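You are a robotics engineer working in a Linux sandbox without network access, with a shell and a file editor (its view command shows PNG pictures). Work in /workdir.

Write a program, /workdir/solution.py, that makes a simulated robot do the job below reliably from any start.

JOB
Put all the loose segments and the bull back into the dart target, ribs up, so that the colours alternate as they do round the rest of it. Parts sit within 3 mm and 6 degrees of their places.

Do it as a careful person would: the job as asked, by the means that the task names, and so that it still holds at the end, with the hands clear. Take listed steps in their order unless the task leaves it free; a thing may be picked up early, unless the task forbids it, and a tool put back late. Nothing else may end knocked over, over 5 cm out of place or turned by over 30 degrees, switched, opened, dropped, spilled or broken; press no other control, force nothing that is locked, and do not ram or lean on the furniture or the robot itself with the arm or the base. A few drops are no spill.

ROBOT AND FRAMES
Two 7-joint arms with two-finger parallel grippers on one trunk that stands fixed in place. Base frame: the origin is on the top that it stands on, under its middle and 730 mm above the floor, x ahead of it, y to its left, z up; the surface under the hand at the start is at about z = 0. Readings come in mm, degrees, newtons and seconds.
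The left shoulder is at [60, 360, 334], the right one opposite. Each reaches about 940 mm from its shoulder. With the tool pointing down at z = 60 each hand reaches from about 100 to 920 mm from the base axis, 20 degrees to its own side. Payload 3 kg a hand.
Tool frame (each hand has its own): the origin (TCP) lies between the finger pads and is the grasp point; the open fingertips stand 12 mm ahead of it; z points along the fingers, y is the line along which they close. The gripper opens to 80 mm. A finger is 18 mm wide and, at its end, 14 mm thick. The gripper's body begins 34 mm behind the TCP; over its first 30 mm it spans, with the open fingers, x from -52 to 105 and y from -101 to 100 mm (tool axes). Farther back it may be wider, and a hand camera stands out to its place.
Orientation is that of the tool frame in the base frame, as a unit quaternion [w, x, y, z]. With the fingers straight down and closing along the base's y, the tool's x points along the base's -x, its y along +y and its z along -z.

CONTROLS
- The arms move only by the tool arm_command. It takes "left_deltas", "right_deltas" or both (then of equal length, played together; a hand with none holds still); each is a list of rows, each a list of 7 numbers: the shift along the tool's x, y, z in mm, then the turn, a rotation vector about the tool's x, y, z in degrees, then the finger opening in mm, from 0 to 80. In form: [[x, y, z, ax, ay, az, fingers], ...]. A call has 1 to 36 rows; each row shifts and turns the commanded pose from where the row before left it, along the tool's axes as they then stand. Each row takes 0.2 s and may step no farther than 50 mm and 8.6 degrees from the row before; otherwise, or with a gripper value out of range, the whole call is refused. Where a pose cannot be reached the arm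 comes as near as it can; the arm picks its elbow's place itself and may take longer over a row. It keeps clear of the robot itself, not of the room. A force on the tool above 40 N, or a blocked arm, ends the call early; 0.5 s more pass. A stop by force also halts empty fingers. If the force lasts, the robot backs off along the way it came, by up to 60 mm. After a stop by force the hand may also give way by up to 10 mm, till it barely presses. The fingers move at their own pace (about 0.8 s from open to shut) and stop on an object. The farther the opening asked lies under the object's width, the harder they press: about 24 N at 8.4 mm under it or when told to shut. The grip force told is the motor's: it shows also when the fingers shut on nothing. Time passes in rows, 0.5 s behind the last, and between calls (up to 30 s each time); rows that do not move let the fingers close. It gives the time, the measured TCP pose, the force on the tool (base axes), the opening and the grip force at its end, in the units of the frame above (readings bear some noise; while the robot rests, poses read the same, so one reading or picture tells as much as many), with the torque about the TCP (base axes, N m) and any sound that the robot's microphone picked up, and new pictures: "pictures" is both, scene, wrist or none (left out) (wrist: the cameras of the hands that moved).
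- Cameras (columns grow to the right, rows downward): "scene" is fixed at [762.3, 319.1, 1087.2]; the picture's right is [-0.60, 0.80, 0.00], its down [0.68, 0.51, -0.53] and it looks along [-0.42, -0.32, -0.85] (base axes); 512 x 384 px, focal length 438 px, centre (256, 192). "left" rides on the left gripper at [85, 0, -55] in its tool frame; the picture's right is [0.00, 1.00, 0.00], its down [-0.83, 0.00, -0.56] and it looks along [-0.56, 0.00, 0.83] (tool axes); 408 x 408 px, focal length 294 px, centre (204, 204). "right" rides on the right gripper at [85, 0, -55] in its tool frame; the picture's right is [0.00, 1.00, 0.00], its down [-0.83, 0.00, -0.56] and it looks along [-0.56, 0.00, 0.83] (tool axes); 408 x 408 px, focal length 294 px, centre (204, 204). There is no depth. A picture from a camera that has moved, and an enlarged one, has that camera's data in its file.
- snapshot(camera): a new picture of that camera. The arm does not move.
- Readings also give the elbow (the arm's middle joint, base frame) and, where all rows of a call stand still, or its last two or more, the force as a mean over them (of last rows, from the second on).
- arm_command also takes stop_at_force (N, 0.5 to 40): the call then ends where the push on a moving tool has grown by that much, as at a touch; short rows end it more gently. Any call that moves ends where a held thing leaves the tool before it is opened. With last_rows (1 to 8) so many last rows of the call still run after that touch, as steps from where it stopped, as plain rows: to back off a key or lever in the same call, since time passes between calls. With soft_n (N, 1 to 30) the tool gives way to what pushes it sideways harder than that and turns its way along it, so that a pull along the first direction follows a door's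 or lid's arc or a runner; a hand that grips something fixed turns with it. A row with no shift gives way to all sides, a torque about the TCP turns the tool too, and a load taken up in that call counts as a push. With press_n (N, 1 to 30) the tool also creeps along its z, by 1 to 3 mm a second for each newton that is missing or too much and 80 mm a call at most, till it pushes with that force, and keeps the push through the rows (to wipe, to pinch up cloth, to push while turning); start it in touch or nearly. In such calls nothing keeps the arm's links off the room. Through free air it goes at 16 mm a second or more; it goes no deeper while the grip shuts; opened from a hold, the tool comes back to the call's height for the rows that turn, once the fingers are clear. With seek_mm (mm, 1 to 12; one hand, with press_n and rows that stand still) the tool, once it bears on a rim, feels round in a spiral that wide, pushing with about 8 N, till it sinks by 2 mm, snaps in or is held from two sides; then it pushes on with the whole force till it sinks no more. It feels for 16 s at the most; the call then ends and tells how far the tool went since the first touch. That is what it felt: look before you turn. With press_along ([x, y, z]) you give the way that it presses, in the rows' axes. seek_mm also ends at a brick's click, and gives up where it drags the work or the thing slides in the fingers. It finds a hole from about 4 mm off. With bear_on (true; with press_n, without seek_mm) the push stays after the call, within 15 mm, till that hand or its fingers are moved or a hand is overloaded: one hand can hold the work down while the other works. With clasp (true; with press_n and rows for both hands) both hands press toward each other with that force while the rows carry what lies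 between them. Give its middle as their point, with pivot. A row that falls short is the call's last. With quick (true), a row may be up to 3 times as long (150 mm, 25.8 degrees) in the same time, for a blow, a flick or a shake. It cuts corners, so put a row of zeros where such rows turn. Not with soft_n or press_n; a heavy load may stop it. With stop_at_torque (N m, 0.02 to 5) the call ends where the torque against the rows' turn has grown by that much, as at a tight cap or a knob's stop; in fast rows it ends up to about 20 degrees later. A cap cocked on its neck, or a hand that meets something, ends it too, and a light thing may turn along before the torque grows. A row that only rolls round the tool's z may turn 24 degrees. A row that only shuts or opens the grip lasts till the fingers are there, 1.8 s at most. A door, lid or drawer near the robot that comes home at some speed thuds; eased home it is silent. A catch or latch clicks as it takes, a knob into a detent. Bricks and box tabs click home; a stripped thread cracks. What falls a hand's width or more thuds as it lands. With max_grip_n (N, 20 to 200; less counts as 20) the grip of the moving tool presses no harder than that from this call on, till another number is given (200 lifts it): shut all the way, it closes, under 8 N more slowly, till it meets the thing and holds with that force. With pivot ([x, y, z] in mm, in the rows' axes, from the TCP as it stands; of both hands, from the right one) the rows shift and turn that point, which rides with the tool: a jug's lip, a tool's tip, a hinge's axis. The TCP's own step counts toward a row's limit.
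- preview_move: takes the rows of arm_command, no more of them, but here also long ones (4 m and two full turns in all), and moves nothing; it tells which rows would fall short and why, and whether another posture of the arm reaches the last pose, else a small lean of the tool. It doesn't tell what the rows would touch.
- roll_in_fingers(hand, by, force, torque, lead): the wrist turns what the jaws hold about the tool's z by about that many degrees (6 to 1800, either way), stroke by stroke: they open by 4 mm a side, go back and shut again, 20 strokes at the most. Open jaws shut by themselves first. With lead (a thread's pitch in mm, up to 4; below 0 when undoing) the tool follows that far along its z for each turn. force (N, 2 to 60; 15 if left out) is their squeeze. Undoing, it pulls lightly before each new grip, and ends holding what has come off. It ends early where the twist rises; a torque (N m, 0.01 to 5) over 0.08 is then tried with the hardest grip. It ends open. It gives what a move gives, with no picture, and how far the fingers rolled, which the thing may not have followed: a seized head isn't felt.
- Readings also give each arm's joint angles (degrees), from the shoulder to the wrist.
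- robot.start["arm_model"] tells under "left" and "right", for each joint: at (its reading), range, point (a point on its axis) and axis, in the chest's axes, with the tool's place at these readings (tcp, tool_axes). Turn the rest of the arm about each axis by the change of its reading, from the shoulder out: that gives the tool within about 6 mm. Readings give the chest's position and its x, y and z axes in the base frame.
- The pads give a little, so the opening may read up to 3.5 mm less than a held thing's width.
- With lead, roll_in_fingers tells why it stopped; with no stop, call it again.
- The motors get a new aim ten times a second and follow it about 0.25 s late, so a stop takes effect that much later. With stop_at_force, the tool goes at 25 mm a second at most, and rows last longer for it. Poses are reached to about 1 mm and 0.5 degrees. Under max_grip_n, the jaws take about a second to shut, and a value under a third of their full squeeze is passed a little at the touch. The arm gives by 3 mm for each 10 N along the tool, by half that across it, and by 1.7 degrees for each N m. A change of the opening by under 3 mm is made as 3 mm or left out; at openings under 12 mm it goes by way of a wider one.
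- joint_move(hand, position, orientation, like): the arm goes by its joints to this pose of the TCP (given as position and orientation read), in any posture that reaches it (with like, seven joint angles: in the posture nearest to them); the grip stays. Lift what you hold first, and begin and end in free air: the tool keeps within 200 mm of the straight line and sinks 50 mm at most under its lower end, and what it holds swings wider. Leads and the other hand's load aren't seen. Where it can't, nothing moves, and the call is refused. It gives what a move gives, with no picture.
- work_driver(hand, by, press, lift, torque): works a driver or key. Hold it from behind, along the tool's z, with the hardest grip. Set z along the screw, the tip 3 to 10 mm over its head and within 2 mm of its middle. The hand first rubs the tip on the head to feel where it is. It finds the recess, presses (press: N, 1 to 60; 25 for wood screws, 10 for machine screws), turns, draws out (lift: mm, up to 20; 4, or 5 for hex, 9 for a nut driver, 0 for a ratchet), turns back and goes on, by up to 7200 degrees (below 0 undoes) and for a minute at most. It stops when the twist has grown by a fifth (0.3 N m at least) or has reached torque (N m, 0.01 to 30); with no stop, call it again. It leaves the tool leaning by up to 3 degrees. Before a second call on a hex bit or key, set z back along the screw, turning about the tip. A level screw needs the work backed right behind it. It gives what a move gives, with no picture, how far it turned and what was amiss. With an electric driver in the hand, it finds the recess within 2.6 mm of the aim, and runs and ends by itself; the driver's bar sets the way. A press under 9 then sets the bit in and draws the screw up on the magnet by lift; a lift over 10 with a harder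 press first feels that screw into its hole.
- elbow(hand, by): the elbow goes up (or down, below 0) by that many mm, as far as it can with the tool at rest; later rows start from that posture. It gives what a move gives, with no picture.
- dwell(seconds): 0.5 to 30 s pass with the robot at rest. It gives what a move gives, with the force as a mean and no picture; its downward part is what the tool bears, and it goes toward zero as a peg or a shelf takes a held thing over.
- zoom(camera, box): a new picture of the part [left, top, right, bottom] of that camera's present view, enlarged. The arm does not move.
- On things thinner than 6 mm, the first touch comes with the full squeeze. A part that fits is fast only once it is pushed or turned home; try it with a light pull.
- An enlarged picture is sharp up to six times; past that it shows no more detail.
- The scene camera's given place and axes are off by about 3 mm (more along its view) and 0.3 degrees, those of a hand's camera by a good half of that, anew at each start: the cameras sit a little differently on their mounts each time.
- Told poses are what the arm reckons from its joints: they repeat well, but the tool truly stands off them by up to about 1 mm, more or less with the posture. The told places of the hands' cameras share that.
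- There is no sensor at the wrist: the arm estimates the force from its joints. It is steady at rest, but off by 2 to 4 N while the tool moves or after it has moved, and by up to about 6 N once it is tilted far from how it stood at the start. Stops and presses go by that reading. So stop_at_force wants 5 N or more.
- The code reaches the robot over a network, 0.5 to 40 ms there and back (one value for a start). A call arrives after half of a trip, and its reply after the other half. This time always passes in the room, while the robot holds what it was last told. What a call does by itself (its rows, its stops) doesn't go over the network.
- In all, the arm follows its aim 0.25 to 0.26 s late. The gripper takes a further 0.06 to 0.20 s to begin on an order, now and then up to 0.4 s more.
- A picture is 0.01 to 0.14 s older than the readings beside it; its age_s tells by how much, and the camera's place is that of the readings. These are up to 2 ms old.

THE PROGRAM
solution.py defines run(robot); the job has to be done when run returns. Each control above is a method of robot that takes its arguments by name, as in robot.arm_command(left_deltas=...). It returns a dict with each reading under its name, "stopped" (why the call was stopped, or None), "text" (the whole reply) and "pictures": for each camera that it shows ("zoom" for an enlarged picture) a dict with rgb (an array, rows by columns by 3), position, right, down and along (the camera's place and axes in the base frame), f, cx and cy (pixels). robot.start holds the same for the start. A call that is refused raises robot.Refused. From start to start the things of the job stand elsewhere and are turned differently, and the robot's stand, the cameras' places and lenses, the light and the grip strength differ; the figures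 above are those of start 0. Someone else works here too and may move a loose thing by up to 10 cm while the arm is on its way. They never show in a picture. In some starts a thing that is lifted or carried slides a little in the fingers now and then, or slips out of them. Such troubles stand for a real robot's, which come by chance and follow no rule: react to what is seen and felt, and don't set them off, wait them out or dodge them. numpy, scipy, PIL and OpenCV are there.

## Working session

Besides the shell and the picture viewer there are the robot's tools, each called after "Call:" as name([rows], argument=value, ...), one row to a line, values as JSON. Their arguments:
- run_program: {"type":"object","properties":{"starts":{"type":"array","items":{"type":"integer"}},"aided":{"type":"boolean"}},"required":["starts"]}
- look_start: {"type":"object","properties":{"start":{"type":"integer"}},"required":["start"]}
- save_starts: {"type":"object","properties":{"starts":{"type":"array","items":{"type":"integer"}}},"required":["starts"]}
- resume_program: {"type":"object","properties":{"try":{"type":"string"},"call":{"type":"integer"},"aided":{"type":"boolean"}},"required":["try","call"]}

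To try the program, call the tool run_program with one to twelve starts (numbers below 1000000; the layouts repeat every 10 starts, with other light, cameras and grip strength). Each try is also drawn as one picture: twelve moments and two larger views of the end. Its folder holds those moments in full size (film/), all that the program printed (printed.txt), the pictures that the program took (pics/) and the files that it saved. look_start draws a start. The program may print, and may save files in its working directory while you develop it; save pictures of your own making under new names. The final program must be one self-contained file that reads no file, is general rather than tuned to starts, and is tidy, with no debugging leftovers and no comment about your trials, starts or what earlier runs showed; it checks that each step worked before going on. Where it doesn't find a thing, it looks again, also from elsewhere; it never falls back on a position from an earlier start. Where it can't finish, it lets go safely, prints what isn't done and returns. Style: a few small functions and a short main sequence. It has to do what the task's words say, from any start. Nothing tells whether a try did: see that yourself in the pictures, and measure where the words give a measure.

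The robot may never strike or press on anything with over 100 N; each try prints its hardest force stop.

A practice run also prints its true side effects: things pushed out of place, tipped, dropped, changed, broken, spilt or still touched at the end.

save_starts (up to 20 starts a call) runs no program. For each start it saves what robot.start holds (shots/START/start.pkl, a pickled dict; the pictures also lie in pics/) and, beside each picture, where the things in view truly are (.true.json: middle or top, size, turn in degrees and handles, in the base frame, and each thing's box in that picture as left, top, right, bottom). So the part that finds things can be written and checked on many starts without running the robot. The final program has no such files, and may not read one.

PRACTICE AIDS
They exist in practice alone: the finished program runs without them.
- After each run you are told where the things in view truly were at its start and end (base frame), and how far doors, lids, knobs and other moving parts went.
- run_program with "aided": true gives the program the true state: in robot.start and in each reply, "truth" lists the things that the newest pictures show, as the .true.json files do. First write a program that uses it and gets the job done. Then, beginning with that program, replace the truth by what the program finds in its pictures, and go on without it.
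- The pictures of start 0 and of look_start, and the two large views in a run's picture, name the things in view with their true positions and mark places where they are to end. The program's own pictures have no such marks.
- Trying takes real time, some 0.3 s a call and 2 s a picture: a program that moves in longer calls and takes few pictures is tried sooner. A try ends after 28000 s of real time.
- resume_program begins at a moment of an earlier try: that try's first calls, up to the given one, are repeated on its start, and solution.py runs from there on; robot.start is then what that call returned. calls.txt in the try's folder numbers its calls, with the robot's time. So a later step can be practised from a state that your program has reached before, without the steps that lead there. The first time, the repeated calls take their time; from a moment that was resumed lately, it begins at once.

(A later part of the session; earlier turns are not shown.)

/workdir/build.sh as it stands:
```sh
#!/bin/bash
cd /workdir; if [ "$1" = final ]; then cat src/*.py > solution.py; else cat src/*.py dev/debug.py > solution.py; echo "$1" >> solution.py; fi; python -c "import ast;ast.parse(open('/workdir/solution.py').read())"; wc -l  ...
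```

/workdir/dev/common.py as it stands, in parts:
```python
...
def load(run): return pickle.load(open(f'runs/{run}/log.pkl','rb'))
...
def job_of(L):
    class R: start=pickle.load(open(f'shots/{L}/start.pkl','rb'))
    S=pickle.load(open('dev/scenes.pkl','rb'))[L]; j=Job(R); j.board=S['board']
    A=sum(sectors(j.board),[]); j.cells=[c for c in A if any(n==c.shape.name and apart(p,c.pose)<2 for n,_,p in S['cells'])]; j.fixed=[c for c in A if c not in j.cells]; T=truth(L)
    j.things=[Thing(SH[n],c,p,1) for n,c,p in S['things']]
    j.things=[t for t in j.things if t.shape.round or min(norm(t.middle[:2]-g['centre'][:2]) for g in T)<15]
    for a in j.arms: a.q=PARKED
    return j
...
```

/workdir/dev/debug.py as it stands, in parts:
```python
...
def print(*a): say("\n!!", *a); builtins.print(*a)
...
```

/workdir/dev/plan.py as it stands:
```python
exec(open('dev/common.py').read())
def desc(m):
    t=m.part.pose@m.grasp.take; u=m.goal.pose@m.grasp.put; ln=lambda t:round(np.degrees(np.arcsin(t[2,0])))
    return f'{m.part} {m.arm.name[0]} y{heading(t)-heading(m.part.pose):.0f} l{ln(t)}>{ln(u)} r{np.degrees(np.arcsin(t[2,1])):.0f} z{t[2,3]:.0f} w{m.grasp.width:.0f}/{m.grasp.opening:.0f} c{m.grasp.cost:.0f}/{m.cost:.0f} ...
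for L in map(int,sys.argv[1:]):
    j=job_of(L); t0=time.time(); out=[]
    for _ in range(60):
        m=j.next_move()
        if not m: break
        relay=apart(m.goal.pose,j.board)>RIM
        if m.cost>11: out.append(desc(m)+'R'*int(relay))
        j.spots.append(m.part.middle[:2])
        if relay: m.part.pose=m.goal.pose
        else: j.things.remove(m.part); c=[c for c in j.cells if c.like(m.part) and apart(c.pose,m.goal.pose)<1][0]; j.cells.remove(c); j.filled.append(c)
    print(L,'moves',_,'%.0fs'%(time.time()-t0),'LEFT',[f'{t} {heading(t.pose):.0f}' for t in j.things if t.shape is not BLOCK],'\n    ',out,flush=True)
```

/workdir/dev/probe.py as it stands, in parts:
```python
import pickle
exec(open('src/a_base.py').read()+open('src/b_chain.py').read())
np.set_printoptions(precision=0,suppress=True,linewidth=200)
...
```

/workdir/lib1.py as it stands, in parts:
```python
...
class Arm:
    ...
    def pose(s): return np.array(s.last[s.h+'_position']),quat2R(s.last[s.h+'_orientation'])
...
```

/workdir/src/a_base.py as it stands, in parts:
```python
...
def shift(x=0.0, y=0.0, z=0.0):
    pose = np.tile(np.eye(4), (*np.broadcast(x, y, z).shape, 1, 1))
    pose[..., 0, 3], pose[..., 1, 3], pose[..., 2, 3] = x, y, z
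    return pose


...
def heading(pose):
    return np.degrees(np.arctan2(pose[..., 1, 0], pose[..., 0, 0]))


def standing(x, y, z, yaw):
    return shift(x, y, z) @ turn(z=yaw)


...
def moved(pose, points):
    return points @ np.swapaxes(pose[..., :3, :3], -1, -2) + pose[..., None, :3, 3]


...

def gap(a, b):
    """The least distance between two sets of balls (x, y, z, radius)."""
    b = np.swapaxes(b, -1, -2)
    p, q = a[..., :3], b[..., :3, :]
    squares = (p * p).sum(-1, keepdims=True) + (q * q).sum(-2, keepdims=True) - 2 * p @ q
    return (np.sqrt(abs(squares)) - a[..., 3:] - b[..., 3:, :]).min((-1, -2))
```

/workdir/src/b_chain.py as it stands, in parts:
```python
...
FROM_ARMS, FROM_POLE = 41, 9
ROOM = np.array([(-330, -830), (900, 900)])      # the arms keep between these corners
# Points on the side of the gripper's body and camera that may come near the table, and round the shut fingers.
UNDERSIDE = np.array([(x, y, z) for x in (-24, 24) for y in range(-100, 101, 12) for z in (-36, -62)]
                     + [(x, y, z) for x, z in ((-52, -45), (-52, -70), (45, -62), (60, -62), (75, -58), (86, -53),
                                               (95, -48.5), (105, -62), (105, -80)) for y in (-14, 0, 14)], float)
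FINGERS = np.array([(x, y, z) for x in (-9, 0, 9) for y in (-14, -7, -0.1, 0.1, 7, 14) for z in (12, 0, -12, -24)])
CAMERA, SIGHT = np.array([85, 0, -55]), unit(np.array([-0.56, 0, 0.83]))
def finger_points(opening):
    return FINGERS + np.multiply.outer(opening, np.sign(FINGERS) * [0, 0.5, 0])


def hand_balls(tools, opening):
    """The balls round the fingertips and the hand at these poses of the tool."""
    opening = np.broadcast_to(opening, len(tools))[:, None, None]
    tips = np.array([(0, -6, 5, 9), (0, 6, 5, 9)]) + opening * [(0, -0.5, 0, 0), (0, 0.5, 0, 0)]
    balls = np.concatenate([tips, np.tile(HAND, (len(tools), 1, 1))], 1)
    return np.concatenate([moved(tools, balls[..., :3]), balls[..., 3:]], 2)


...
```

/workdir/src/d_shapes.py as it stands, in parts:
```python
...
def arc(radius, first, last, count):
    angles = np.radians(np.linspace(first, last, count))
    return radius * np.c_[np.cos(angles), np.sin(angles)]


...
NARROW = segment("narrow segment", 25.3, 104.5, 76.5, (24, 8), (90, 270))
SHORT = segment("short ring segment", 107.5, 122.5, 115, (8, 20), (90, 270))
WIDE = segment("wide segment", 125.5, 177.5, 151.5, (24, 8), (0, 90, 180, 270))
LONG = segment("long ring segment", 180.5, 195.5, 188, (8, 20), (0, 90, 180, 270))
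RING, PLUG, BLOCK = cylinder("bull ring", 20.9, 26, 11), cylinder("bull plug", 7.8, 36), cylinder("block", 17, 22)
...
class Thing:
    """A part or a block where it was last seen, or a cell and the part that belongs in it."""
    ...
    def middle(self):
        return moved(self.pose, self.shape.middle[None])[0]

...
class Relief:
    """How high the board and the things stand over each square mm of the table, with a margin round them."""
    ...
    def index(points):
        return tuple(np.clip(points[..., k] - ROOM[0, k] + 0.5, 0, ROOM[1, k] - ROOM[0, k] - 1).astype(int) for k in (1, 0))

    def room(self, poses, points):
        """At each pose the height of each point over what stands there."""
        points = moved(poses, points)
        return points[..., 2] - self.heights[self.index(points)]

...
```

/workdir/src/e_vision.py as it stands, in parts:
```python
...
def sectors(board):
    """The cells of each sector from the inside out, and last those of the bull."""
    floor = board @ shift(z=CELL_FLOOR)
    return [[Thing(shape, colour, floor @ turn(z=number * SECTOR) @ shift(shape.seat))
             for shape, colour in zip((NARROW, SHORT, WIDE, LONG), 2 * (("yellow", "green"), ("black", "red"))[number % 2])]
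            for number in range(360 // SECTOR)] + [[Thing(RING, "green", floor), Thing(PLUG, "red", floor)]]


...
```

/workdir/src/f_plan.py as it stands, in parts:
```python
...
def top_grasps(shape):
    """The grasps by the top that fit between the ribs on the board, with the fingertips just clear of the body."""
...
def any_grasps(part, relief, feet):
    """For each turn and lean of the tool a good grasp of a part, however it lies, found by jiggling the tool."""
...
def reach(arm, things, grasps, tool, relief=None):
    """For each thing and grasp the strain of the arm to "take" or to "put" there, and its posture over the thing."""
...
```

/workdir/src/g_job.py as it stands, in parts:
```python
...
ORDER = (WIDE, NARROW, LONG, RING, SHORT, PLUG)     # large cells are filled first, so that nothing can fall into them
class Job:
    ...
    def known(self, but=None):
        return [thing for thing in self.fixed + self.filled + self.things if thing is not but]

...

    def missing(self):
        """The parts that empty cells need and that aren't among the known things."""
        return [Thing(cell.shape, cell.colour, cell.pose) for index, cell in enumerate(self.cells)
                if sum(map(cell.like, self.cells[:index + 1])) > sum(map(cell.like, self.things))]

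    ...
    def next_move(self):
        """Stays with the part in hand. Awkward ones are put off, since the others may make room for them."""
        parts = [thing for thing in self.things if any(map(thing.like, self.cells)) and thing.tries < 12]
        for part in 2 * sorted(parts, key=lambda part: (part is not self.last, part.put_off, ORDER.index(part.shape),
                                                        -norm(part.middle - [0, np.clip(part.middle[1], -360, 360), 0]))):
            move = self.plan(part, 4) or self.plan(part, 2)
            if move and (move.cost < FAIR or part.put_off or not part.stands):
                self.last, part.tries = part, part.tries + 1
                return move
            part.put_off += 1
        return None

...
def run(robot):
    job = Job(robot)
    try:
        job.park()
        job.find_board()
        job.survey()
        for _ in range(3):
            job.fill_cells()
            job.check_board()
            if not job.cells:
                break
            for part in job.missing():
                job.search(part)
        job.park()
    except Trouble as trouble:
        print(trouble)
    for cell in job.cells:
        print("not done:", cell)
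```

```bash
cd /workdir; python - <<'E'
import pickle
D=pickle.load(open('runs/015_start0/probe.pkl','rb'))
print(len(D), D[0].keys())
import collections
for d in D[:6]: print({k:v for k,v in d.items() if k not in ('T','q')})
print(collections.Counter((d['arm'],d['c'][1] if 1 else 0,'meet' in d['txt']) for d in D))
E
sed -n '/^def run/,$p' runs/015_start0/solution.py | tail -45
```

```text
540 dict_keys(['arm', 'c', 'az', 'yaw', 'lean', 'roll', 'z', 'op', 'r0', 'k', 'short', 'T', 'q', 'txt'])
{'arm': 'left', 'c': (60, -360), 'az': 46.30037871702824, 'yaw': np.float64(237.8656763834468), 'lean': 57.27574913662643, 'roll': np.float64(-5.645056439685437), 'z': 27.69979346917727, 'op': 20.0, 'r0': np.float64(112.0), 'k': 14, 'short': 3.0, 'txt': "(row 16: the arm would meet the robot's body; short by 3.0 mm and 0.0 degrees; no clear posture reaches the last pose from here)"}
{'arm': 'left', 'c': (60, -360), 'az': 80.95078625123932, 'yaw': np.float64(65.3468008958462), 'lean': -7.4091914136276635, 'roll': np.float64(8.05550996688763), 'z': 21.350242278225316, 'op': 80.0, 'r0': np.float64(156.0), 'k': 18, 'short': 4.0, 'txt': "(row 20: the arm would meet the robot's body; short by 4.0 mm and 0.0 degrees; no clear posture reaches the last pose from here)"}
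{'arm': 'left', 'c': (60, -360), 'az': 31.846669687518556, 'yaw': np.float64(161.95945605706197), 'lean': 30.155673018292283, 'roll': np.float64(0.0), 'z': 33.96405352500501, 'op': 45.0, 'r0': np.float64(168.0), 'k': 28, 'short': 3.0, 'txt': "(row 30: the arm would meet the robot's body; short by 3.0 mm and 0.0 degrees; no clear posture reaches the last pose from here; it does with the tool turned by [-12.0, 4.0, 8.0] degrees about the base axes)"}
{'arm': 'left', 'c': (60, -360), 'az': 79.1301787316929, 'yaw': np.float64(92.53271412666443), 'lean': -11.940686569442686, 'roll': np.float64(0.0), 'z': 22.296463929189812, 'op': 20.0, 'r0': np.float64(156.0), 'k': 21, 'short': 4.0, 'txt': "(row 23: the arm would meet the robot's body; short by 4.0 mm and 0.0 degrees; no clear posture reaches the last pose from here; it does with the tool turned by [-30.0, -1.0, 0.0] degrees about the base axes)"}
{'arm': 'left', 'c': (60, -360), 'az': 24.435264470193147, 'yaw': np.float64(223.0553374904061), 'lean': 41.26910041298335, 'roll': np.float64(0.0), 'z': 37.778055016187395, 'op': 80.0, 'r0': np.float64(142.0), 'k': 16, 'short': 5.0, 'txt': "(row 18: the arm would meet the robot's body; short by 5.0 mm and 0.0 degrees; no clear posture reaches the last pose from here)"}
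{'arm': 'left', 'c': (60, -360), 'az': 10.660721682201515, 'yaw': np.float64(247.61623059400887), 'lean': 47.39297532769959, 'roll': np.float64(-0.0), 'z': 44.240784386468675, 'op': 20.0, 'r0': np.float64(164.0), 'k': 23, 'short': 4.0, 'txt': "(row 25: the arm would meet the robot's body; short by 4.0 mm and 0.0 degrees; no clear posture reaches the last pose from here; it does with the tool turned by [-7.0, 11.0, -8.0] degrees about the base axes)"}
Counter({('left', -360, True): 200, ('right', -360, True): 119, ('left', 0, False): 109, ('right', 0, False): 105, ('right', 0, True): 5, ('right', -360, False): 1, ('left', 0, True): 1})
def run(robot):
    l,r=Arm(robot,'left'),Arm(robot,'right'); l.other,r.other=r,l
    l.park(); r.park(); rng=np.random.default_rng(1); out=[]
    for lean,roll in ((50,0),(56,0),(62,0),(68,0),(74,0),(62,8),(62,-8),(-26,0),(-35,0),(-45,0),(-55,0),(-45,10),(0,25),(0,-25),(0,40),(30,25),(30,-25)):
        P=np.array([shift(560,330,125)@pointing_down(y,lean)@turn(x=roll) for y in (-90,90)]); s,q=l.postures(np.array([shift(z=-80)@p for p in P]),80); k=s.argmin()
        if not np.isfinite(s[k]): print('no',lean,roll); continue
        l.travel(q[k],P[k]); l.grip(0)
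        pts=np.vstack([UNDERSIDE,finger_points(0)]); z=moved(P[k],pts)[:,2].min()
        l.slide(shift(z=-z+10)@P[k]); l.touch(shift(z=-z-25)@P[k])
        print('touch',lean,roll,'tcp z %.1f'%l.pose[2,3],'model low %.1f'%moved(l.pose,UNDERSIDE)[:,2].min(),'tip %.1f'%moved(l.pose,finger_points(0))[:,2].min())
        l.slide(P[k])
    def row(a,b,op): d=inv(a)@b; return [*d[:3,3].tolist(),*turn_of(d).tolist(),op]
    t0=time.time()
    for a,c,azs,n in ((l,(60,-360),(-10,100),200),(r,(60,-360),(-90,60),120),(l,(0,0),(-20,110),110),(r,(0,0),(-110,20),110)):
        obst=r.foot if c[1] else POLE; marg=37 if c[1] else 9; got=0; tries=0
        while got<n and tries<6000:
            tries+=1
            az=rng.uniform(*azs); yaw=az+rng.choice([0,180])+rng.normal(0,35); lean=rng.uniform(-30,62); roll=rng.choice([0,0,1])*rng.uniform(-15,15); z=rng.uniform(15,45); op=float(rng.choice([20,45,80]))
            T=lambda rr,z=z: shift(c[0]+rr*np.cos(np.radians(az)),c[1]+rr*np.sin(np.radians(az)),z)@pointing_down(yaw,lean)@turn(x=roll)
            if moved(T(0),UNDERSIDE)[:,2].min()<0: continue
            rs=np.arange(300,60,-2.); Ts=np.array([T(x) for x in rs]); g=gap(np.concatenate([moved(Ts,HAND[:,:3]),np.tile(HAND[:,3:],(len(rs),1,1))],2),obst)
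            r0=rs[np.argmax(g<marg)]
            if r0>185: continue
            H=T(r0+60,120); s,q=a.postures(T(r0+8)[None])
            if not np.isfinite(s[0]) or s[0]>9: continue
            qh,ok=a.inverse(H[None],q)
            if not ok[0] or not np.isfinite(a.strain(qh,a.other.body(PARKED))[0]): continue
            try: a.travel(qh[0],H)
            except Trouble as e: print(e); continue
            rs=r0+30-2.*np.arange(34); P=[a.pose,T(r0+60)]+[T(x) for x in rs]
            t=robot.preview_move(**{a.name+'_deltas':[row(x,y,op) for x,y in zip(P,P[1:])]})
            txt=str(t.get(a.name+' hand would fall short','')); m=re.search(r'\d+',txt); k=int(m.group())-2 if m else 99
            sh=re.search(r'short by ([\d.]+)',txt)
            out.append(dict(arm=a.name,c=c,az=az,yaw=yaw,lean=lean,roll=roll,z=z,op=op,r0=r0,k=k,short=float(sh.group(1)) if sh else 0,T=T(rs[int(np.clip(k,0,33))]),q=a.q,txt=txt[txt.find('('):])); got+=1
        print(a.name,c,got,tries,round(time.time()-t0)); pickle.dump(out,open('probe.pkl','wb'))
```

```bash
cd /workdir; cat > dev/t.py <<'E'
exec(open('dev/common.py').read())
j=job_of(0)
D=[d for d in pickle.load(open('runs/015_start0/probe.pkl','rb')) if d['c'][1] and 0<d['k']<34 and 'meet' in d['txt']]
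T=np.array([shift(*(d['short'])*arc(1,d['az'],d['az'],1)[0],0)@d['T'] for d in D]); op=np.array([d['op'] for d in D])
g=gap(hand_balls(T,op),j.arms[1].foot)-FROM_ARMS
print(np.percentile(g,[0,5,25,50,75,95,100]))
az=np.array([d['az'] for d in D]); arm=np.array([d['arm'] for d in D])
for a in ('left','right'):
  for lo in range(-90,100,20):
    m=(arm==a)&(az>=lo)&(az<lo+20)
    if m.any(): print(a,lo,m.sum(),np.percentile(g[m],[0,25,50,75,100]))
m=(arm=='left')&(abs(az-10)<15)
for i in np.flatnonzero(m): d=D[i]; print(*[round(d[k]) for k in ('az','lean','roll','op','z')],round(d['yaw']-d['az'])%360,g[i].round(1),end=' | ')
E
python dev/t.py
```

```text
[-25.43  -9.55  -4.75  -3.22  -1.86   1.93  13.04]
left -10 29 [-20.57  -5.09  -4.05  -3.16  -0.07]
left 10 45 [-9.13 -3.87 -3.2  -2.7   0.35]
left 30 53 [-13.39  -6.83  -4.16  -2.89  -0.26]
left 50 45 [-15.65  -5.36  -4.19  -3.3   -1.41]
left 70 27 [-25.43  -9.03  -4.73  -3.56  -2.46]
left 90 1 [-3.29 -3.29 -3.29 -3.29 -3.29]
right -90 17 [-8.89 -3.14 -2.42 -0.85  2.04]
right -70 12 [-6.55 -2.74 -1.95 -0.91  0.32]
right -50 10 [-8.97 -4.01 -2.72 -2.32 11.26]
right -30 18 [-9.61 -2.5  -1.24  0.48  7.46]
right -10 16 [-10.28  -1.79  -0.82   6.39  11.64]
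right 10 18 [-6.31 -1.82 -1.23 -0.09 13.04]
right 30 21 [-7.04 -2.74 -2.13 -0.76  5.  ]
right 50 7 [-5.45 -2.21 -1.4   0.24  1.33]
24 41 0 80 38 199 -2.4 | 11 47 0 20 44 237 -1.8 | 8 21 0 80 28 153 -4.0 | -4 -17 -15 80 26 347 -2.6 | 21 0 1 20 27 26 -1.9 | 14 54 0 20 24 210 -6.0 | 24 3 0 80 32 14 -4.5 | -2 -22 0 45 31 34 -4.2 | 8 -22 0 45 32 341 -4.9 | 21 35 0 80 19 199 -2.6 | 22 -20 0 45 24 349 -4.6 | 12 -6 0 20 15 350 -3.5 | 3 46 0 20 43 233 -1.7 | 11 61 13 45 38 153 -5.1 | 20 -28 0 20 25 358 -3.5 | -1 17 0 80 37 165 -2.0 | 16 -9 0 80 26 36 -8.8 | 6 46 0 80 35 177 -1.4 | 3 38 5 20 37 204 -4.8 | 8 12 -14 45 28 353 -5.5 | 6 14 13 20 25 142 -6.9 | 8 -8 3 20 26 30 -3.4 | -4 49 4 20 25 189 -0.1 | 13 23 4 80 41 181 -2.9 | 17 51 0 80 24 162 0.4 | 23 57 0 45 27 161 -9.1 | 4 -14 0 80 36 51 -7.7 | 14 -10 0 20 29 7 -2.7 | 22 22 0 45 16 155 -2.5 | -3 -19 -14 20 27 13 -4.4 | 0 -29 0 80 39 20 -3.2 | 17 -14 0 80 38 331 -3.1 | -4 27 0 20 26 204 -4.3 | 14 -25 9 45 37 358 -3.9 | 19 40 0 20 30 195 -2.4 | 24 26 7 20 38 154 -3.6 | 15 27 -2 45 29 211 -5.2 | 15 -26 0 45 28 13 -3.3 | 18 -26 0 45 32 52 -5.7 | 3 38 -7 20 40 213 -3.2 | 19 26 0 20 19 157 -2.7 | 10 10 0 20 45 350 -20.6 | -3 -24 0 80 34 0 -5.3 | 9 38 -2 80 34 175 -3.2 | 9 -15 1 80 23 355 -4.2 | 12 -6 0 80 43 2 -4.4 | 5 38 0 45 17 184 -3.2 | 21 -8 0 80 28 350 -3.7 | 14 -22 -2 45 41 341 -2.3 | 22 -9 -13 20 36 12 -4.5 | 13 -18 0 20 38 21 -1.6 | 11 15 0 80 21 160 -2.7 | 20 41 0 80 26 197 -4.3 | 23 8 -13 45 34 353 -3.1 | 15 14 0 20 27 199 -3.5 | 18 -26 0 20 22 2 -3.2 | -1 40 0 80 23 204 -3.4 | -1 45 0 80 16 205 -1.2 | -4 38 0 80 38 220 -5.1 | 24 37 -2 45 32 202 -3.7 | -2 27 -6 20 19 203 -5.8 | 4 22 0 80 40 195 -3.0 | -1 -29 0 45 30 35 -4.1 | 
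```

```bash
cd /workdir; cat > dev/t.py <<'E'
exec(open('dev/common.py').read())
im=np.full((760,1500,3),255,np.uint8); P=lambda p:(int(750-p[1]),int(700-p[0]))
rows=[]
for L in range(10):
    j=job_of(L); b=j.board[:2,3]; cv2.circle(im,P(b),224,(200,200,200),1)
    B=np.array([t.middle[:2] for t in j.things if t.shape is BLOCK])
    T=[t for t in j.things if t.shape is not BLOCK]
    for t in T:
        pts=moved(t.pose,t.shape.corners[0])[:,:2]; m=t.middle[:2]
        cv2.polylines(im,[cv2.convexHull(np.array([P(p) for p in pts]))],True,(0,0,255) if t.shape is SHORT else (0,0,0))
        rows.append((norm(m-[60,360*np.sign(m[1])]),norm(pts-[60,360*np.sign(m[1])],axis=1).min(),norm(m-b),norm(pts-b,axis=1).min(),norm(B-m,axis=1).min(),norm(m),min(norm(m-u.middle[:2]) for u in T if u is not t)))
for y in (360,-360): cv2.circle(im,P((60,y)),103,(255,0,0),1)
cv2.circle(im,P((0,0)),70,(255,0,0),1)
cv2.imwrite('pics/a.png',im[...,::-1])
R=np.array(rows)
for k,n in enumerate('foot footedge board boardedge block pole neighbour'.split()): print(n,np.sort(R[:,k])[:14].round())
E
python dev/t.py
```

```text
foot [118. 123. 124. 128. 129. 135. 137. 140. 141. 143. 148. 149. 152. 155.]
footedge [ 97.  98. 100. 102. 104. 105. 106. 116. 119. 125. 128. 130. 138. 139.]
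board [234. 255. 258. 262. 263. 264. 266. 266. 269. 270. 271. 271. 272. 273.]
boardedge [226. 235. 236. 237. 240. 245. 246. 247. 249. 252. 252. 253. 253. 254.]
block [38. 52. 54. 58. 60. 61. 62. 66. 66. 72. 76. 79. 83. 88.]
pole [106. 111. 114. 114. 119. 123. 126. 141. 146. 171. 190. 191. 192. 204.]
neighbour [46. 46. 51. 51. 52. 52. 59. 59. 60. 60. 62. 62. 64. 64.]
```

View /workdir/pics/a.png

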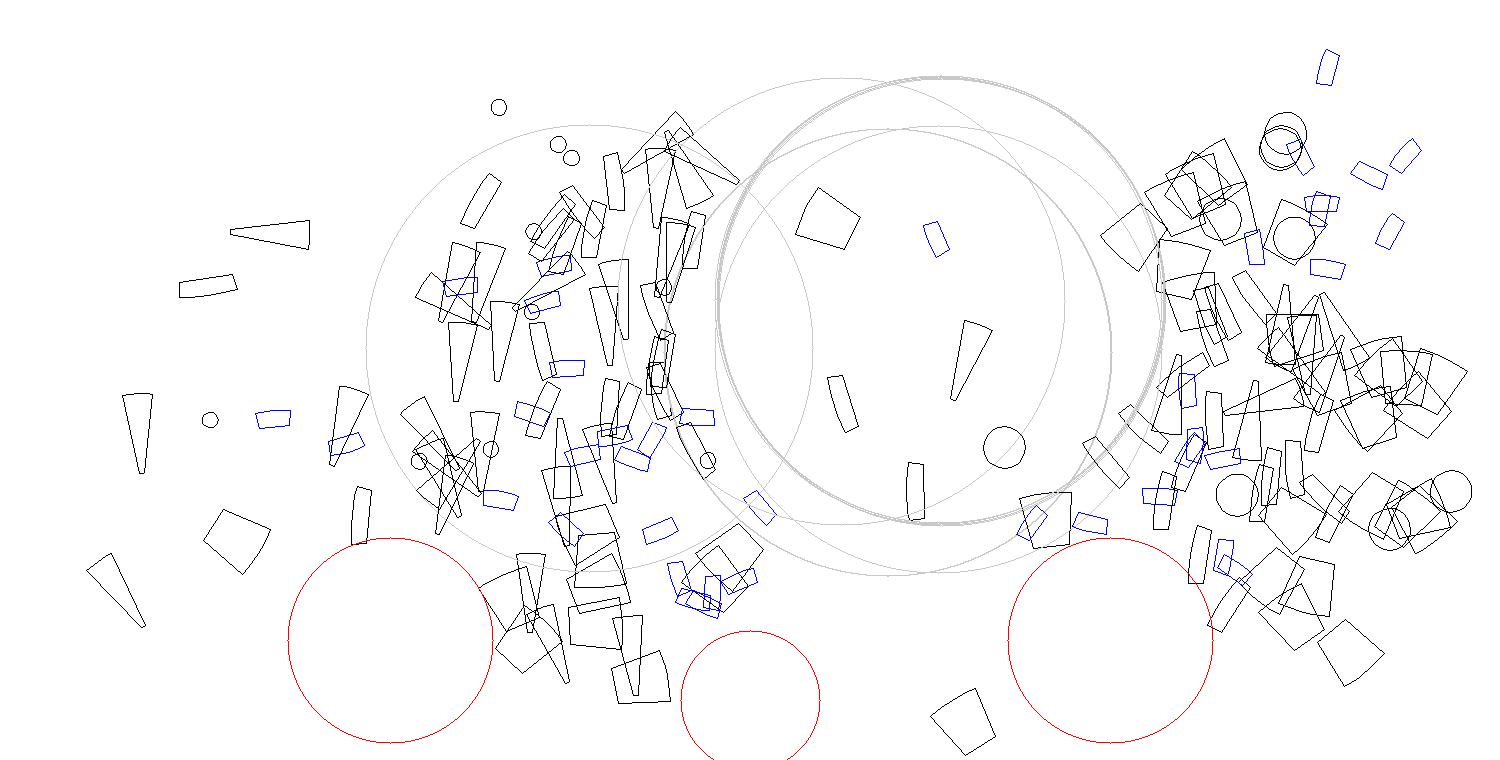

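```bash
cd /workdir; cat > dev/pockets.py <<'E'
exec(open('dev/common.py').read())
seed,N=int(sys.argv[1]),int(sys.argv[2]); rng=np.random.default_rng(seed); J={L:job_of(L) for L in (0,1,5,7,8)}
for j in J.values(): j.blocks=[t for t in j.things if t.shape is BLOCK]; j.filled=j.cells
def sample_case():
    while True:
        L=rng.choice([0,0,0,0,0,1,1,5,7,8]); j=J[L]; sh=[NARROW,SHORT,WIDE,LONG][rng.integers(4)] if rng.random()<.89 else [RING,PLUG][rng.integers(2)]
        m=np.array([rng.uniform(10,220),rng.uniform(-520,520)]); pose=standing(*m,0,rng.uniform(0,360))@shift(*-sh.middle[:2]); pts=moved(pose,sh.corners[0])[:,:2]; f=[60,360*np.sign(m[1])]
        if (115<norm(m-f)<150 or 105<norm(m)<150) and norm(m)>105 and norm(pts-f,axis=1).min()>96 and norm(pts,axis=1).min()>75 and norm(pts-j.board[:2,3],axis=1).min()>235 and min(norm(m-b.middle[:2]) for b in j.blocks)>50 and (abs(m[1])<400 or m[0]>85): return L,Thing(sh,'red',pose)
out=[]
for _ in range(N):
    L,p=sample_case(); j=J[L]; j.things=j.blocks+[p]; res=None
    for k,margin in enumerate((4,2,2,2)):
        R=Relief(j.board,j.known(),margin); G=top_grasps(p.shape)+any_grasps(p,R,np.vstack([a.foot for a in j.arms]))
        s=np.min([reach(a,[p],G,'take',R)[0][0] for a in j.arms],0)+[g.cost for g in G]
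        if np.isfinite(s).any(): res=(k,s.min()); break
    out.append((L,p.shape.name,p.pose,res))
    if not res or res[0]>0: print(L,p.shape.name,p.middle[:2].round(),round(heading(p.pose)),'foot %.0f pole %.0f'%(norm(p.middle[:2]-[60,360*np.sign(p.middle[1])]),norm(p.middle[:2])),res,flush=True)
pickle.dump(out,open(f'/tmp/pockets{seed}.pkl','wb')); print('infeasible',sum(o[3] is None for o in out),'of',N)
E
export OMP_NUM_THREADS=1 OPENBLAS_NUM_THREADS=1; time (python dev/pockets.py 1 120 > /tmp/p1 2>&1 &  python dev/pockets.py 2 120 > /tmp/p2 2>&1; wait); cat /tmp/p1 /tmp/p2
```

```text
8 short ring segment [ 24. 245.] -14 foot 120 pole 246 None
0 long ring segment [ 32. 238.] -74 foot 125 pole 240 (3, np.float64(20.493311776670552))
infeasible 1 of 120
0 short ring segment [ 167. -312.] -103 foot 117 pole 354 (1, np.float64(18.906790509382535))
1 long ring segment [  14. -235.] -21 foot 134 pole 235 (2, np.float64(17.30883526278921))
0 short ring segment [  58. -244.] -178 foot 116 pole 251 (1, np.float64(23.66979756714789))
infeasible 0 of 120
real	7m25.560s
user	12m51.083s
sys	1m31.119s
```

```bash
cd /workdir; python - <<'E'
def sub(f,a,b):
    s=open(f).read(); assert s.count(a)==1,(f,a,s.count(a)); open(f,'w').write(s.replace(a,b))
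sub('src/g_job.py','''    def missing(self):''','''    def wanted(self):
        """The known parts that fit an empty cell."""
        return [thing for thing in self.things if any(map(thing.like, self.cells)) and thing.tries < 12]

    def missing(self):''')
sub('src/g_job.py','''        parts = [thing for thing in self.things if any(map(thing.like, self.cells)) and thing.tries < 12]
        for part in 2 * sorted(parts, key=lambda part: (part is not self.last, part.put_off, ORDER.index(part.shape),
                                                        -norm(part.middle - [0, np.clip(part.middle[1], -360, 360), 0]))):
''','''        def urgency(part):
            from_robot = norm(part.middle - [0, np.clip(part.middle[1], -360, 360), 0])
            return part is not self.last, part.put_off, ORDER.index(part.shape), -from_robot

        for part in 2 * sorted(self.wanted(), key=urgency):
''')
sub('src/g_job.py','''            for part in job.missing():
''','''            for part in job.wanted() + job.missing():
''')
E
./build.sh
```

```text
1464 solution.py
```

Call:
run_program(starts=[36,28])

```text
start 36: the program ran to its end; ended at 982 s after 594 calls; force stops 0; side effects: none; picture: runs/025_start36/film.png
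truly, at the start (base frame, mm): narrow segment middle [414.0, 298.0, 13.0], turned -109.0 degrees; short ring segment middle [490.0, -569.0, 13.0], turned -12.0 degrees; wide segment middle [168.0, 164.0, 13.0], turned 23.0 degrees; long ring segment middle [332.0, 94.0, 13.0], turned -8.0 degrees; narrow segment middle [334.0, -545.0, 13.0], turned -45.0 degrees; wide segment middle [485.0, -480.0, 13.0], turned -67.0 degrees; long ring segment middle [230.0, -544.0, 13.0], turned 5.0 degrees; narrow segment middle [510.0, 93.0, 13.0], turned -93.0 degrees; short ring segment middle [260.0, 99.0, 13.0], turned 150.0 degrees; wide segment middle [333.0, -632.0, 13.0], turned -76.0 degrees; long ring segment middle [279.0, -464.0, 13.0], turned 3.0 degrees; narrow segment middle [204.0, 298.0, 13.0], turned -105.0 degrees; short ring segment middle [121.0, 71.0, 13.0], turned 17.0 degrees; wide segment middle [121.0, -524.0, 13.0], turned 52.0 degrees; long ring segment middle [477.0, 198.0, 13.0], turned -36.0 degrees; bull ring middle [641.0, -468.0, 13.0], turned 34.0 degrees
truly, at the end (base frame, mm): narrow segment middle [342.0, -160.0, 21.0], turned 63.0 degrees; short ring segment middle [298.0, -138.0, 21.0], turned 63.0 degrees; wide segment middle [251.0, -214.0, 21.0], turned 99.0 degrees; long ring segment middle [232.0, -105.0, 21.0], turned 63.0 degrees; narrow segment middle [336.0, -180.0, 21.0], turned 81.0 degrees; short ring segment middle [298.0, -241.0, 21.0], turned 116.0 degrees; wide segment middle [252.0, -167.0, 21.0], turned 81.0 degrees; long ring segment middle [233.0, -275.0, 21.0], turned 117.0 degrees; narrow segment middle [337.0, -200.0, 21.0], turned 99.0 degrees; short ring segment middle [288.0, -208.0, 21.0], turned 99.0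 degrees; wide segment middle [265.0, -122.0, 21.0], turned 63.0 degrees; long ring segment middle [215.0, -220.0, 21.0], turned 99.0 degrees; narrow segment middle [342.0, -220.0, 21.0], turned 117.0 degrees; short ring segment middle [287.0, -172.0, 21.0], turned 81.0 degrees; wide segment middle [266.0, -259.0, 21.0], turned 117.0 degrees; long ring segment middle [216.0, -161.0, 21.0], turned 81.0 degrees

start 28: the program ran to its end; ended at 950 s after 606 calls; force stops 0; side effects: none; picture: runs/025_start28/film.png
truly, at the start (base frame, mm): narrow segment middle [246.0, 267.0, 13.0], turned -92.0 degrees; short ring segment middle [434.0, -577.0, 13.0], turned -100.0 degrees; wide segment middle [98.0, 238.0, 13.0], turned -66.0 degrees; long ring segment middle [287.0, 207.0, 13.0], turned -23.0 degrees; narrow segment middle [308.0, -424.0, 13.0], turned 81.0 degrees; short ring segment middle [178.0, -285.0, 13.0], turned -35.0 degrees; wide segment middle [466.0, -383.0, 13.0], turned 47.0 degrees; long ring segment middle [145.0, -445.0, 13.0], turned -8.0 degrees; narrow segment middle [413.0, 203.0, 13.0], turned -144.0 degrees; short ring segment middle [414.0, 286.0, 13.0], turned -82.0 degrees; wide segment middle [366.0, -545.0, 13.0], turned 9.0 degrees; long ring segment middle [238.0, -353.0, 13.0], turned 40.0 degrees; narrow segment middle [275.0, 405.0, 13.0], turned -105.0 degrees; short ring segment middle [99.0, 56.0, 13.0], turned 79.0 degrees; wide segment middle [185.0, -542.0, 13.0], turned 140.0 degrees; long ring segment middle [499.0, 266.0, 13.0], turned -28.0 degrees
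truly, at the end (base frame, mm): narrow segment middle [336.0, -101.0, 21.0], turned 99.0 degrees; short ring segment middle [298.0, -38.0, 21.0], turned 64.0 degrees; wide segment middle [251.0, -113.0, 21.0], turned 99.0 degrees; long ring segment middle [234.0, -5.0, 21.0], turned 63.0 degrees; narrow segment middle [343.0, -119.0, 21.0], turned 117.0 degrees; short ring segment middle [287.0, -72.0, 21.0], turned 80.0 degrees; wide segment middle [251.0, -67.0, 21.0], turned 81.0 degrees; long ring segment middle [216.0, -61.0, 21.0], turned 80.0 degrees; narrow segment middle [343.0, -61.0, 21.0], turned 63.0 degrees; short ring segment middle [287.0, -107.0, 21.0], turned 99.0 degrees; wide segment middle [266.0, -21.0, 21.0], turned 63.0 degrees; long ring segment middle [215.0, -119.0, 21.0], turned 98.0 degrees; narrow segment middle [336.0, -80.0, 21.0], turned 81.0 degrees; short ring segment middle [298.0, -142.0, 21.0], turned 117.0 degrees; wide segment middle [265.0, -159.0, 21.0], turned 117.0 degrees; long ring segment middle [234.0, -174.0, 21.0], turned 117.0 degrees
yellow wide segment at 99, 237: the part slipped out
```

```bash
cd /workdir; cat > dev/digest.py <<'E'
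import sys,re,glob
for d in sorted(sum([glob.glob(f'runs/{a}*') for a in sys.argv[1:]],[])):
    try: t=open(d+'/dev.txt').read()
    except: continue
    L=t.split('\n'); print('==',d[5:],L[1][:110] if len(L)>1 else '','| moves',t.count('\n[v'),'seeks',t.count('SEEK'),'|',L[-2] if len(L)>1 else '')
    for i,l in enumerate(L[2:-2],2):
        nxt=L[i+1]
        if not l.startswith('[v') and l.strip() or 'SLID' in l or l.count('SEEK')>1 or nxt.startswith(('!!','    STOP','  search')) and l.strip():
            l=re.sub(r'\s+',' ',l); l=re.sub(r' \| B \[[^\]]*\]','',l); l=re.sub(r'\| P \[[^\]]*\] ','',l); print('  ',l[:250])
E
python dev/digest.py 025; grep "17[0-9], -34" runs/025_start36/dev.txt | cut -c1-200; grep "17[0-9], -28" runs/025_start28/dev.txt | cut -c1-200
```

```text
== 025_start28 survey 10 views 19 parts 4 blocks [] | moves 24 seeks 3 | wall 444 cpu 128 robot 950
   [v32 t314 c219] red long ring segment at 500, 267 l y90 l0>0 w8/20 c0.0 -> [ 232.8 -176.2] refit [0. 0. 0.] .34 .25 .35 .15
    search red long ring segment at 500, 267 c 225 v 33
    locate 5 views 0.94
    inspect [540.4 303.5 22. ] True v 39 [541.6 305.4 13. ] x,z [2.9 9.6 0. ] [ 0. 0. 10.]
   [v64 t688 c457] yellow wide segment at 98, 238 r y270 l-22>-22 w53/65 c10.4 -> [414.1 203. ] RELAY refit [ 1. -1.2 0.6] .86 .36 .43 .46 T0.2 w51.8
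    STOP 726 call 472 stopped (right hand): the held thing left the tool; the commanded pose is now the measured one [350.4 206.5 76.4] 0.0
   !! yellow wide segment at 99, 237: the part slipped out
    search yellow wide segment at 335, 202 c 474 v 65
    locate 5 views 0.97
    inspect [336.9 205.4 22. ] True v 71 [338.2 204.4 13. ] x,z [-3.1 9.5 0. ] [ 0. 0. 10.]
== 025_start36 survey 10 views 18 parts 4 blocks [] | moves 23 seeks 6 | wall 477 cpu 147 robot 982
   [v62 t792 c500] black wide segment at 332, 95 l y180 l0>0 w8/20 c0.8 -> [ 263.6 -258.6] refit [-0.5 0.7 0.2] .94 .35 .28 .38 T0.0 w7.0 0.76 T0.4 T6.0
    search red short ring segment at 175, -339 c 534 v 66
    locate 3 views 0.91
    inspect [ 177.2 -340. 22. ] True v 70 [ 176.3 -340.6 13. ] x,z [-9.7 2.5 0. ] [ 0. 0. 10.]
[v70 t876 c544] red short ring segment at 176, -340 l y173 l-30>-30 w20/44 c20.9 -> [499.8  87.2] RELAY refit [-0.4 -0.4 -0.9] .81 .23 .47 .26 T1.0 w18.8 T2.9
[v78 t856 c555] red short ring segment at 179, -285 l y360 l-30>-30 w20/35 c10.2 -> [540.7 176.4] RELAY refit [-0.   1.   3.9] .88 .34 .50 .33 T3.9 w18.5 T7.7
```

```bash
cd /workdir; awk '$1>=560 && $1<=582' runs/025_start28/calls_dev.txt | cut -c1-250; cat > dev/t.py <<'E'
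exec(open('dev/common.py').read())
LOG=load('025_start28'); e=LOG[78]; n,c,was,now=e['refit']
T=shift(z=-48+3.9)@now@inv(was)@e['tool']; print(T)
j=job_of(8); j.board=standing(400,-90,0,9); K=sum(sectors(j.board),[])+[t for t in j.things if t.shape is BLOCK]+[Thing(SHORT,'red',now)]
print([t.pose[:2,3] for t in K if t.shape is BLOCK])
for m in (0,2,4):
    R=Relief(j.board,K,m); P=np.vstack([UNDERSIDE,finger_points(35)]); r=R.room(T,P); i=np.argsort(r)[:4]; print(m,[(P[k].tolist(),r[k].round(1),moved(T,P[k:k+1])[0].round().tolist()) for k in i])
E
python dev/t.py
```

```text
560 878.0 l joint_move {} goal [494.1 -47.1 210.1 120.7 122.4  12.3] miss [ 0.2 -0.4  0. ] 0.5 q [ 31.1  14.2  13.7 121.6 -19.   38.7 -30.7] F [-1.0, 2.2, -1.3] w 79.9 
561 879.8 l joint_move {} goal [ 181.1 -284.    81.2  146.4   70.4  -39.2] miss [-0.2  0.3 -0. ] 0.2 q [ 33.1  48.   43.2 115.1 -13.6  13.4 -54.2] F [0.3, 1.9, -0.6] w 79.9 
563 881.4 l arm_command {} goal [ 180.2 -283.2   81.2  143.3   75.   -38.4] miss [ 0.1  0.1 -0.3] 0.2 q [ 35.   46.6  41.2 116.3 -12.6  10.2 -50.3] F [0.3, 1.8, -1.0] w 34.6 
564 885.4 l arm_command {'stop_at_force': 5} goal [ 180.2 -283.2   33.2  143.3   75.   -38.4] miss [-0.2  0.1  4.9] 0.2 q [ 38.   51.7  37.6 114.  -14.    7.1 -50.9] F [-0.4, 1.9, 0.4] w 34.6 stopped in row 17 (left hand): the force on the tool chang
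565 886.4 l arm_command {'stop_at_force': 5} goal [ 180.2 -283.2   33.2  143.3   75.   -38.4] miss [-0.1  0.   3.9] 0.5 q [ 38.6  51.5  37.1 113.8 -14.    7.3 -50.5] F [-0.9, 0.6, 0.9] w 34.6 stopped in row 2 (left hand): the force on the tool change
566 887.5 l arm_command {} goal [ 180.1 -283.2   37.1  143.4   75.4  -37.9] miss [0.9 0.6 0.5] 0.6 q [ 38.   51.8  37.6 114.  -14.3   7.2 -51.1] F [0.8, -0.1, 1.1] w 18.5 
567 888.5 l arm_command {} goal [ 180.2 -283.2   81.2  143.3   75.   -38.4] miss [-0.3  0.5  0.3] 0.3 q [ 35.   46.5  41.3 116.3 -13.1  10.5 -50. ] F [-0.5, -0.6, -1.4] w 18.5 
568 890.2 l joint_move {} goal [ 283.8 -253.7   91.9  159.6   46.5  -42.7] miss [ 0.2  0.8 -0.1] 0.3 q [ 27.7  46.2  40.5 106.3   3.3  34.9 -91.9] F [-1.2, 0.2, 1.0] w 18.5 
569 891.6 l joint_move {} goal [ 351.1 -219.3  102.   171.6   11.5  -45.9] miss [-0.1  0.4 -0.2] 0.2 q [  35.8   44.8   25.4   92.7   10.5   59.5 -122.4] F [0.4, 1.8, -0.5] w 18.5 
570 893.1 l joint_move {} goal [ 479.8  -37.    91.6 -169.8   18.6   45.5] miss [0.1 0.6 0.1] 0.2 q [  29.8   39.6   11.1   96.5    6.6   71.6 -156. ] F [0.2, 1.8, 0.3] w 18.5 
571 895.2 l joint_move {} goal [ 542.7  175.3   81.2 -161.1   43.2   43.2] miss [-0.1 -1.4  0.3] 0.2 q [  20.7   32.8    1.8  109.    -5.1   68.  -184.3] F [-0.7, 0.5, 0.4] w 18.5 
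572 899.0 l arm_command {'stop_at_force': 5} goal [ 542.7  175.3   30.2 -161.1   43.2   43.2] miss [-0.2 -1.2  7.7] 0.2 q [  20.2   37.9    2.2  108.    -5.7   63.9 -183.7] F [1.2, 0.6, 2.1] w 18.5 stopped in row 16 (left hand): the force on the tool
573 900.0 l arm_command {'stop_at_force': 5} goal [ 542.7  175.3   30.2 -161.1   43.2   43.2] miss [-0.1 -1.3  7.7] 0.2 q [  20.2   37.9    2.2  108.    -5.8   63.9 -183.7] F [0.4, 0.1, 1.8] w 18.5 stopped in row 2 (left hand): the force on the tool 
574 901.8 l arm_command {} goal [ 542.6  174.    37.9 -161.3   43.1   43.1] miss [ 0.1  1.1 -0.1] 0.0 q [  20.1   37.9    2.2  108.    -5.8   63.9 -183.8] F [0.1, 0.6, 1.0] w 25.7 
575 902.8 l arm_command {} goal [ 542.7  175.1   85.8 -161.3   43.1   43.1] miss [0.1 0.8 0.3] 0.1 q [  19.4   32.1    3.   109.3   -5.8   68.3 -184.1] F [1.7, 2.7, -0.3] w 25.7 
576 904.1 l arm_command {} goal [ 542.7  175.1   85.8 -161.3   43.1   43.1] miss [0.3 0.8 0.1] 0.1 q [  19.4   32.2    2.9  109.2   -5.8   68.4 -184.1] F [1.4, 2.7, -0.4] w 79.9 
577 906.2 l joint_move {} goal [544.  172.2  82.9 148.8  79.3 -26.3] miss [-0.1 -0.2 -0.1] 0.2 q [   3.3   23.7   14.   128.3   23.    37.  -126.9] F [1.1, 0.1, 0.0] w 79.9 
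578 909.6 l joint_move {} goal [543.5 172.   80.   44.7 164.5  -3.9] miss [ 0.4 -0.3 -0.4] 0.2 q [ 16.9  20.6   4.  139.4   0.7  10.3 -10.3] F [-0.1, -0.3, -0.2] w 79.9 
579 912.4 l joint_move {} goal [ 540.7  176.4   77.    90.  -155.9   -0. ] miss [-0.2  0.2 -0.3] 0.2 q [ 22.3  21.3  -1.3 134.1   0.9  24.7  80.2] F [-0.6, -1.5, -0.9] w 79.9 
581 914.0 l arm_command {} goal [ 540.4  175.5   77.    91.  -155.3   -0. ] miss [-0.1  0.3 -0.4] 0.2 q [ 22.6  21.3  -1.4 134.    1.   24.7  81.2] F [0.5, -0.3, -0.7] w 19.5 
582 917.9 l arm_command {'stop_at_force': 5} goal [ 540.4  175.5   29.    91.  -155.3   -0. ] miss [0.3 0.1 0.2] 0.2 q [ 22.4  28.6  -1.2 132.3   1.5  19.2  80.8] F [1.0, -1.2, 1.4] w 19.5 
[[   0.5     0.82   -0.29  179.99]
 [   0.71   -0.57   -0.41 -282.92]
 [  -0.5     0.     -0.87   37.1 ]
 [   0.      0.      0.      1.  ]]
[array([238.74,  81.51]), array([564.01,  79.82]), array([ 225.7 , -265.87]), array([ 566.23, -258.97])]
0 [([9.0, -17.6, 12.0], np.float64(6.2), [167.0, -271.0, 22.0]), ([95.0, 0.0, -48.5], np.float64(7.6), [241.0, -196.0, 32.0]), ([95.0, 14.0, -48.5], np.float64(7.7), [252.0, -204.0, 32.0]), ([95.0, -14.0, -48.5], np.float64(9.6), [229.0, -188.0, 32.0])]
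2 [([105.0, -14.0, -62.0], np.float64(4.3), [238.0, -175.0, 38.0]), ([9.0, -17.6, 12.0], np.float64(6.2), [167.0, -271.0, 22.0]), ([9.0, 17.6, 12.0], np.float64(6.2), [195.0, -292.0, 22.0]), ([95.0, -14.0, -48.5], np.float64(7.6), [229.0, -188.0, 32.0])]
4 [([105.0, -14.0, -62.0], np.float64(4.3), [238.0, -175.0, 38.0]), ([9.0, -17.6, 12.0], np.float64(6.2), [167.0, -271.0, 22.0]), ([9.0, 17.6, 12.0], np.float64(6.2), [195.0, -292.0, 22.0]), ([95.0, -14.0, -48.5], np.float64(7.6), [229.0, -188.0, 32.0])]
```

```bash
cd /workdir; python - <<'E'
s=open('src/b_chain.py').read()
a=s.index("# Points on the side of the gripper's body"); b=s.index('FINGERS = ')
s=s[:a]+'''# Points on the side of the gripper's body and camera that may come near the table, and round the shut fingers.
UNDERSIDE = np.vstack([swept([(-24, -62), (-24, -36), (24, -36), (24, -62)], 100, 14), swept([(-52, -70), (-52, -45)], 14, 10),
                       swept([(45, -62), (75, -58), (95, -48.5), (105, -62), (105, -80)], 14, 7)])
'''+s[b:]
open('src/b_chain.py','w').write(s)
s=open('src/a_base.py').read()
s=s.replace('''def gap(a, b):''','''def swept(profile, half_width, step):
    """Points on the surface that a line through these (x, z) covers as it goes along y."""
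    line = np.vstack([np.linspace(a, b, int(norm(np.subtract(b, a)) / step) + 2) for a, b in zip(profile, profile[1:])])
    across = np.linspace(-half_width, half_width, int(2 * half_width / step) + 2)
    return np.array([(x, y, z) for x, z in np.unique(line, axis=0) for y in across])


def gap(a, b):''')
open('src/a_base.py','w').write(s)
E
export OMP_NUM_THREADS=1 OPENBLAS_NUM_THREADS=1; (python dev/plan.py 0 1 2 3 4 > /tmp/p1 2>&1 &  python dev/plan.py 5 6 7 8 9 > /tmp/p2 2>&1; wait); cat /tmp/p1 /tmp/p2; cat > dev/t.py <<'E'
exec(open('dev/common.py').read())
print(UNDERSIDE.shape)
j=job_of(6)
p=[t for t in j.things if norm(t.middle[:2]-[176,-341])<15][0]
keep=[t for t in j.things if t.shape is BLOCK or t is p]
j.things=keep; j.filled=j.cells
for pose in (standing(177,-340,0,165),standing(176.3,-340.6,0,165.5),standing(175.6,-340.6,0,165.5)):
  p.pose=pose; n=[]; t0=time.time()
  for seed in range(8):
    R=Relief(j.board,j.known(),2)
    G=any_grasps(p,R,np.vstack([a.foot for a in j.arms]))
    n.append(int(np.isfinite(np.min([reach(a,[p],G,'take',R)[0][0] for a in j.arms],0)).sum()) if G else 0)
  print(pose[:2,3],n,(time.time()-t0)/8)
E
python dev/t.py
```

```text
0 moves 21 43s LEFT [] 
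     ['red short ring segment at 143, -474 r y270 l50>50 r0 z16 w16/28 c5/15R']
1 moves 25 88s LEFT [] 
     ['yellow wide segment at 20, 108 r y-75 l34>34 r0 z16 w54/67 c10/16R', 'red long ring segment at 95, -478 r y2 l58>58 r-0 z31 w20/35 c8/20R']
2 moves 23 59s LEFT [] 
     []
3 moves 22 65s LEFT [] 
     ['yellow wide segment at 75, 153 r y90 l-10>-10 r0 z14 w52/79 c3/12R', 'red short ring segment at 204, -410 r y180 l46>46 r0 z20 w35/47 c4/13R']
4 moves 23 63s LEFT [] 
     []
5 moves 26 126s LEFT [] 
     ['green long ring segment at 184, 390 l y89 l49>50 r-4 z18 w16/34 c9/19R']
6 moves 20 80s LEFT ['red short ring segment at 176, -341 166'] 
     []
7 moves 25 98s LEFT [] 
     ['yellow wide segment at 59, 223 r y180 l50>50 r0 z32 w8/20 c6/11R', 'black narrow segment at 56, 120 r y-180 l54>54 r0 z19 w28/41 c7/11R', 'red long ring segment at 186, -583 r y90 l30>30 r-0 z16 w15/28 c3/12R', 'red short ring segment at 130, -485 r y180 l54>54 r0 z19 w35/47 c5/12R']
8 moves 23 81s LEFT [] 
     ['red long ring segment at 145, -448 r y90 l51>50 r-0 z15 w17/29 c6/14R', 'red short ring segment at 177, -281 l y1 l-17>-18 r-0 z19 w35/47 c4/12R']
9 moves 23 46s LEFT [] 
     []
Still running in the background as job /tmp/bash_jobs.1000/32f15b39c4ff (pid 6316).
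```

```bash
tail -4 /tmp/bash_jobs.1000/32f15b39c4ff/stdout; cat /tmp/bash_jobs.1000/32f15b39c4ff/stderr
```

```text
(256, 3)
[ 177. -340.] [0, 1, 0, 1, 2, 3, 1, 1] 6.173420935869217
[ 176.3 -340.6] [1, 1, 0, 0, 0, 0, 1, 1] 5.969856441020966
[ 175.6 -340.6] [0, 0, 0, 0, 1, 0, 0, 0] 6.831243187189102
```

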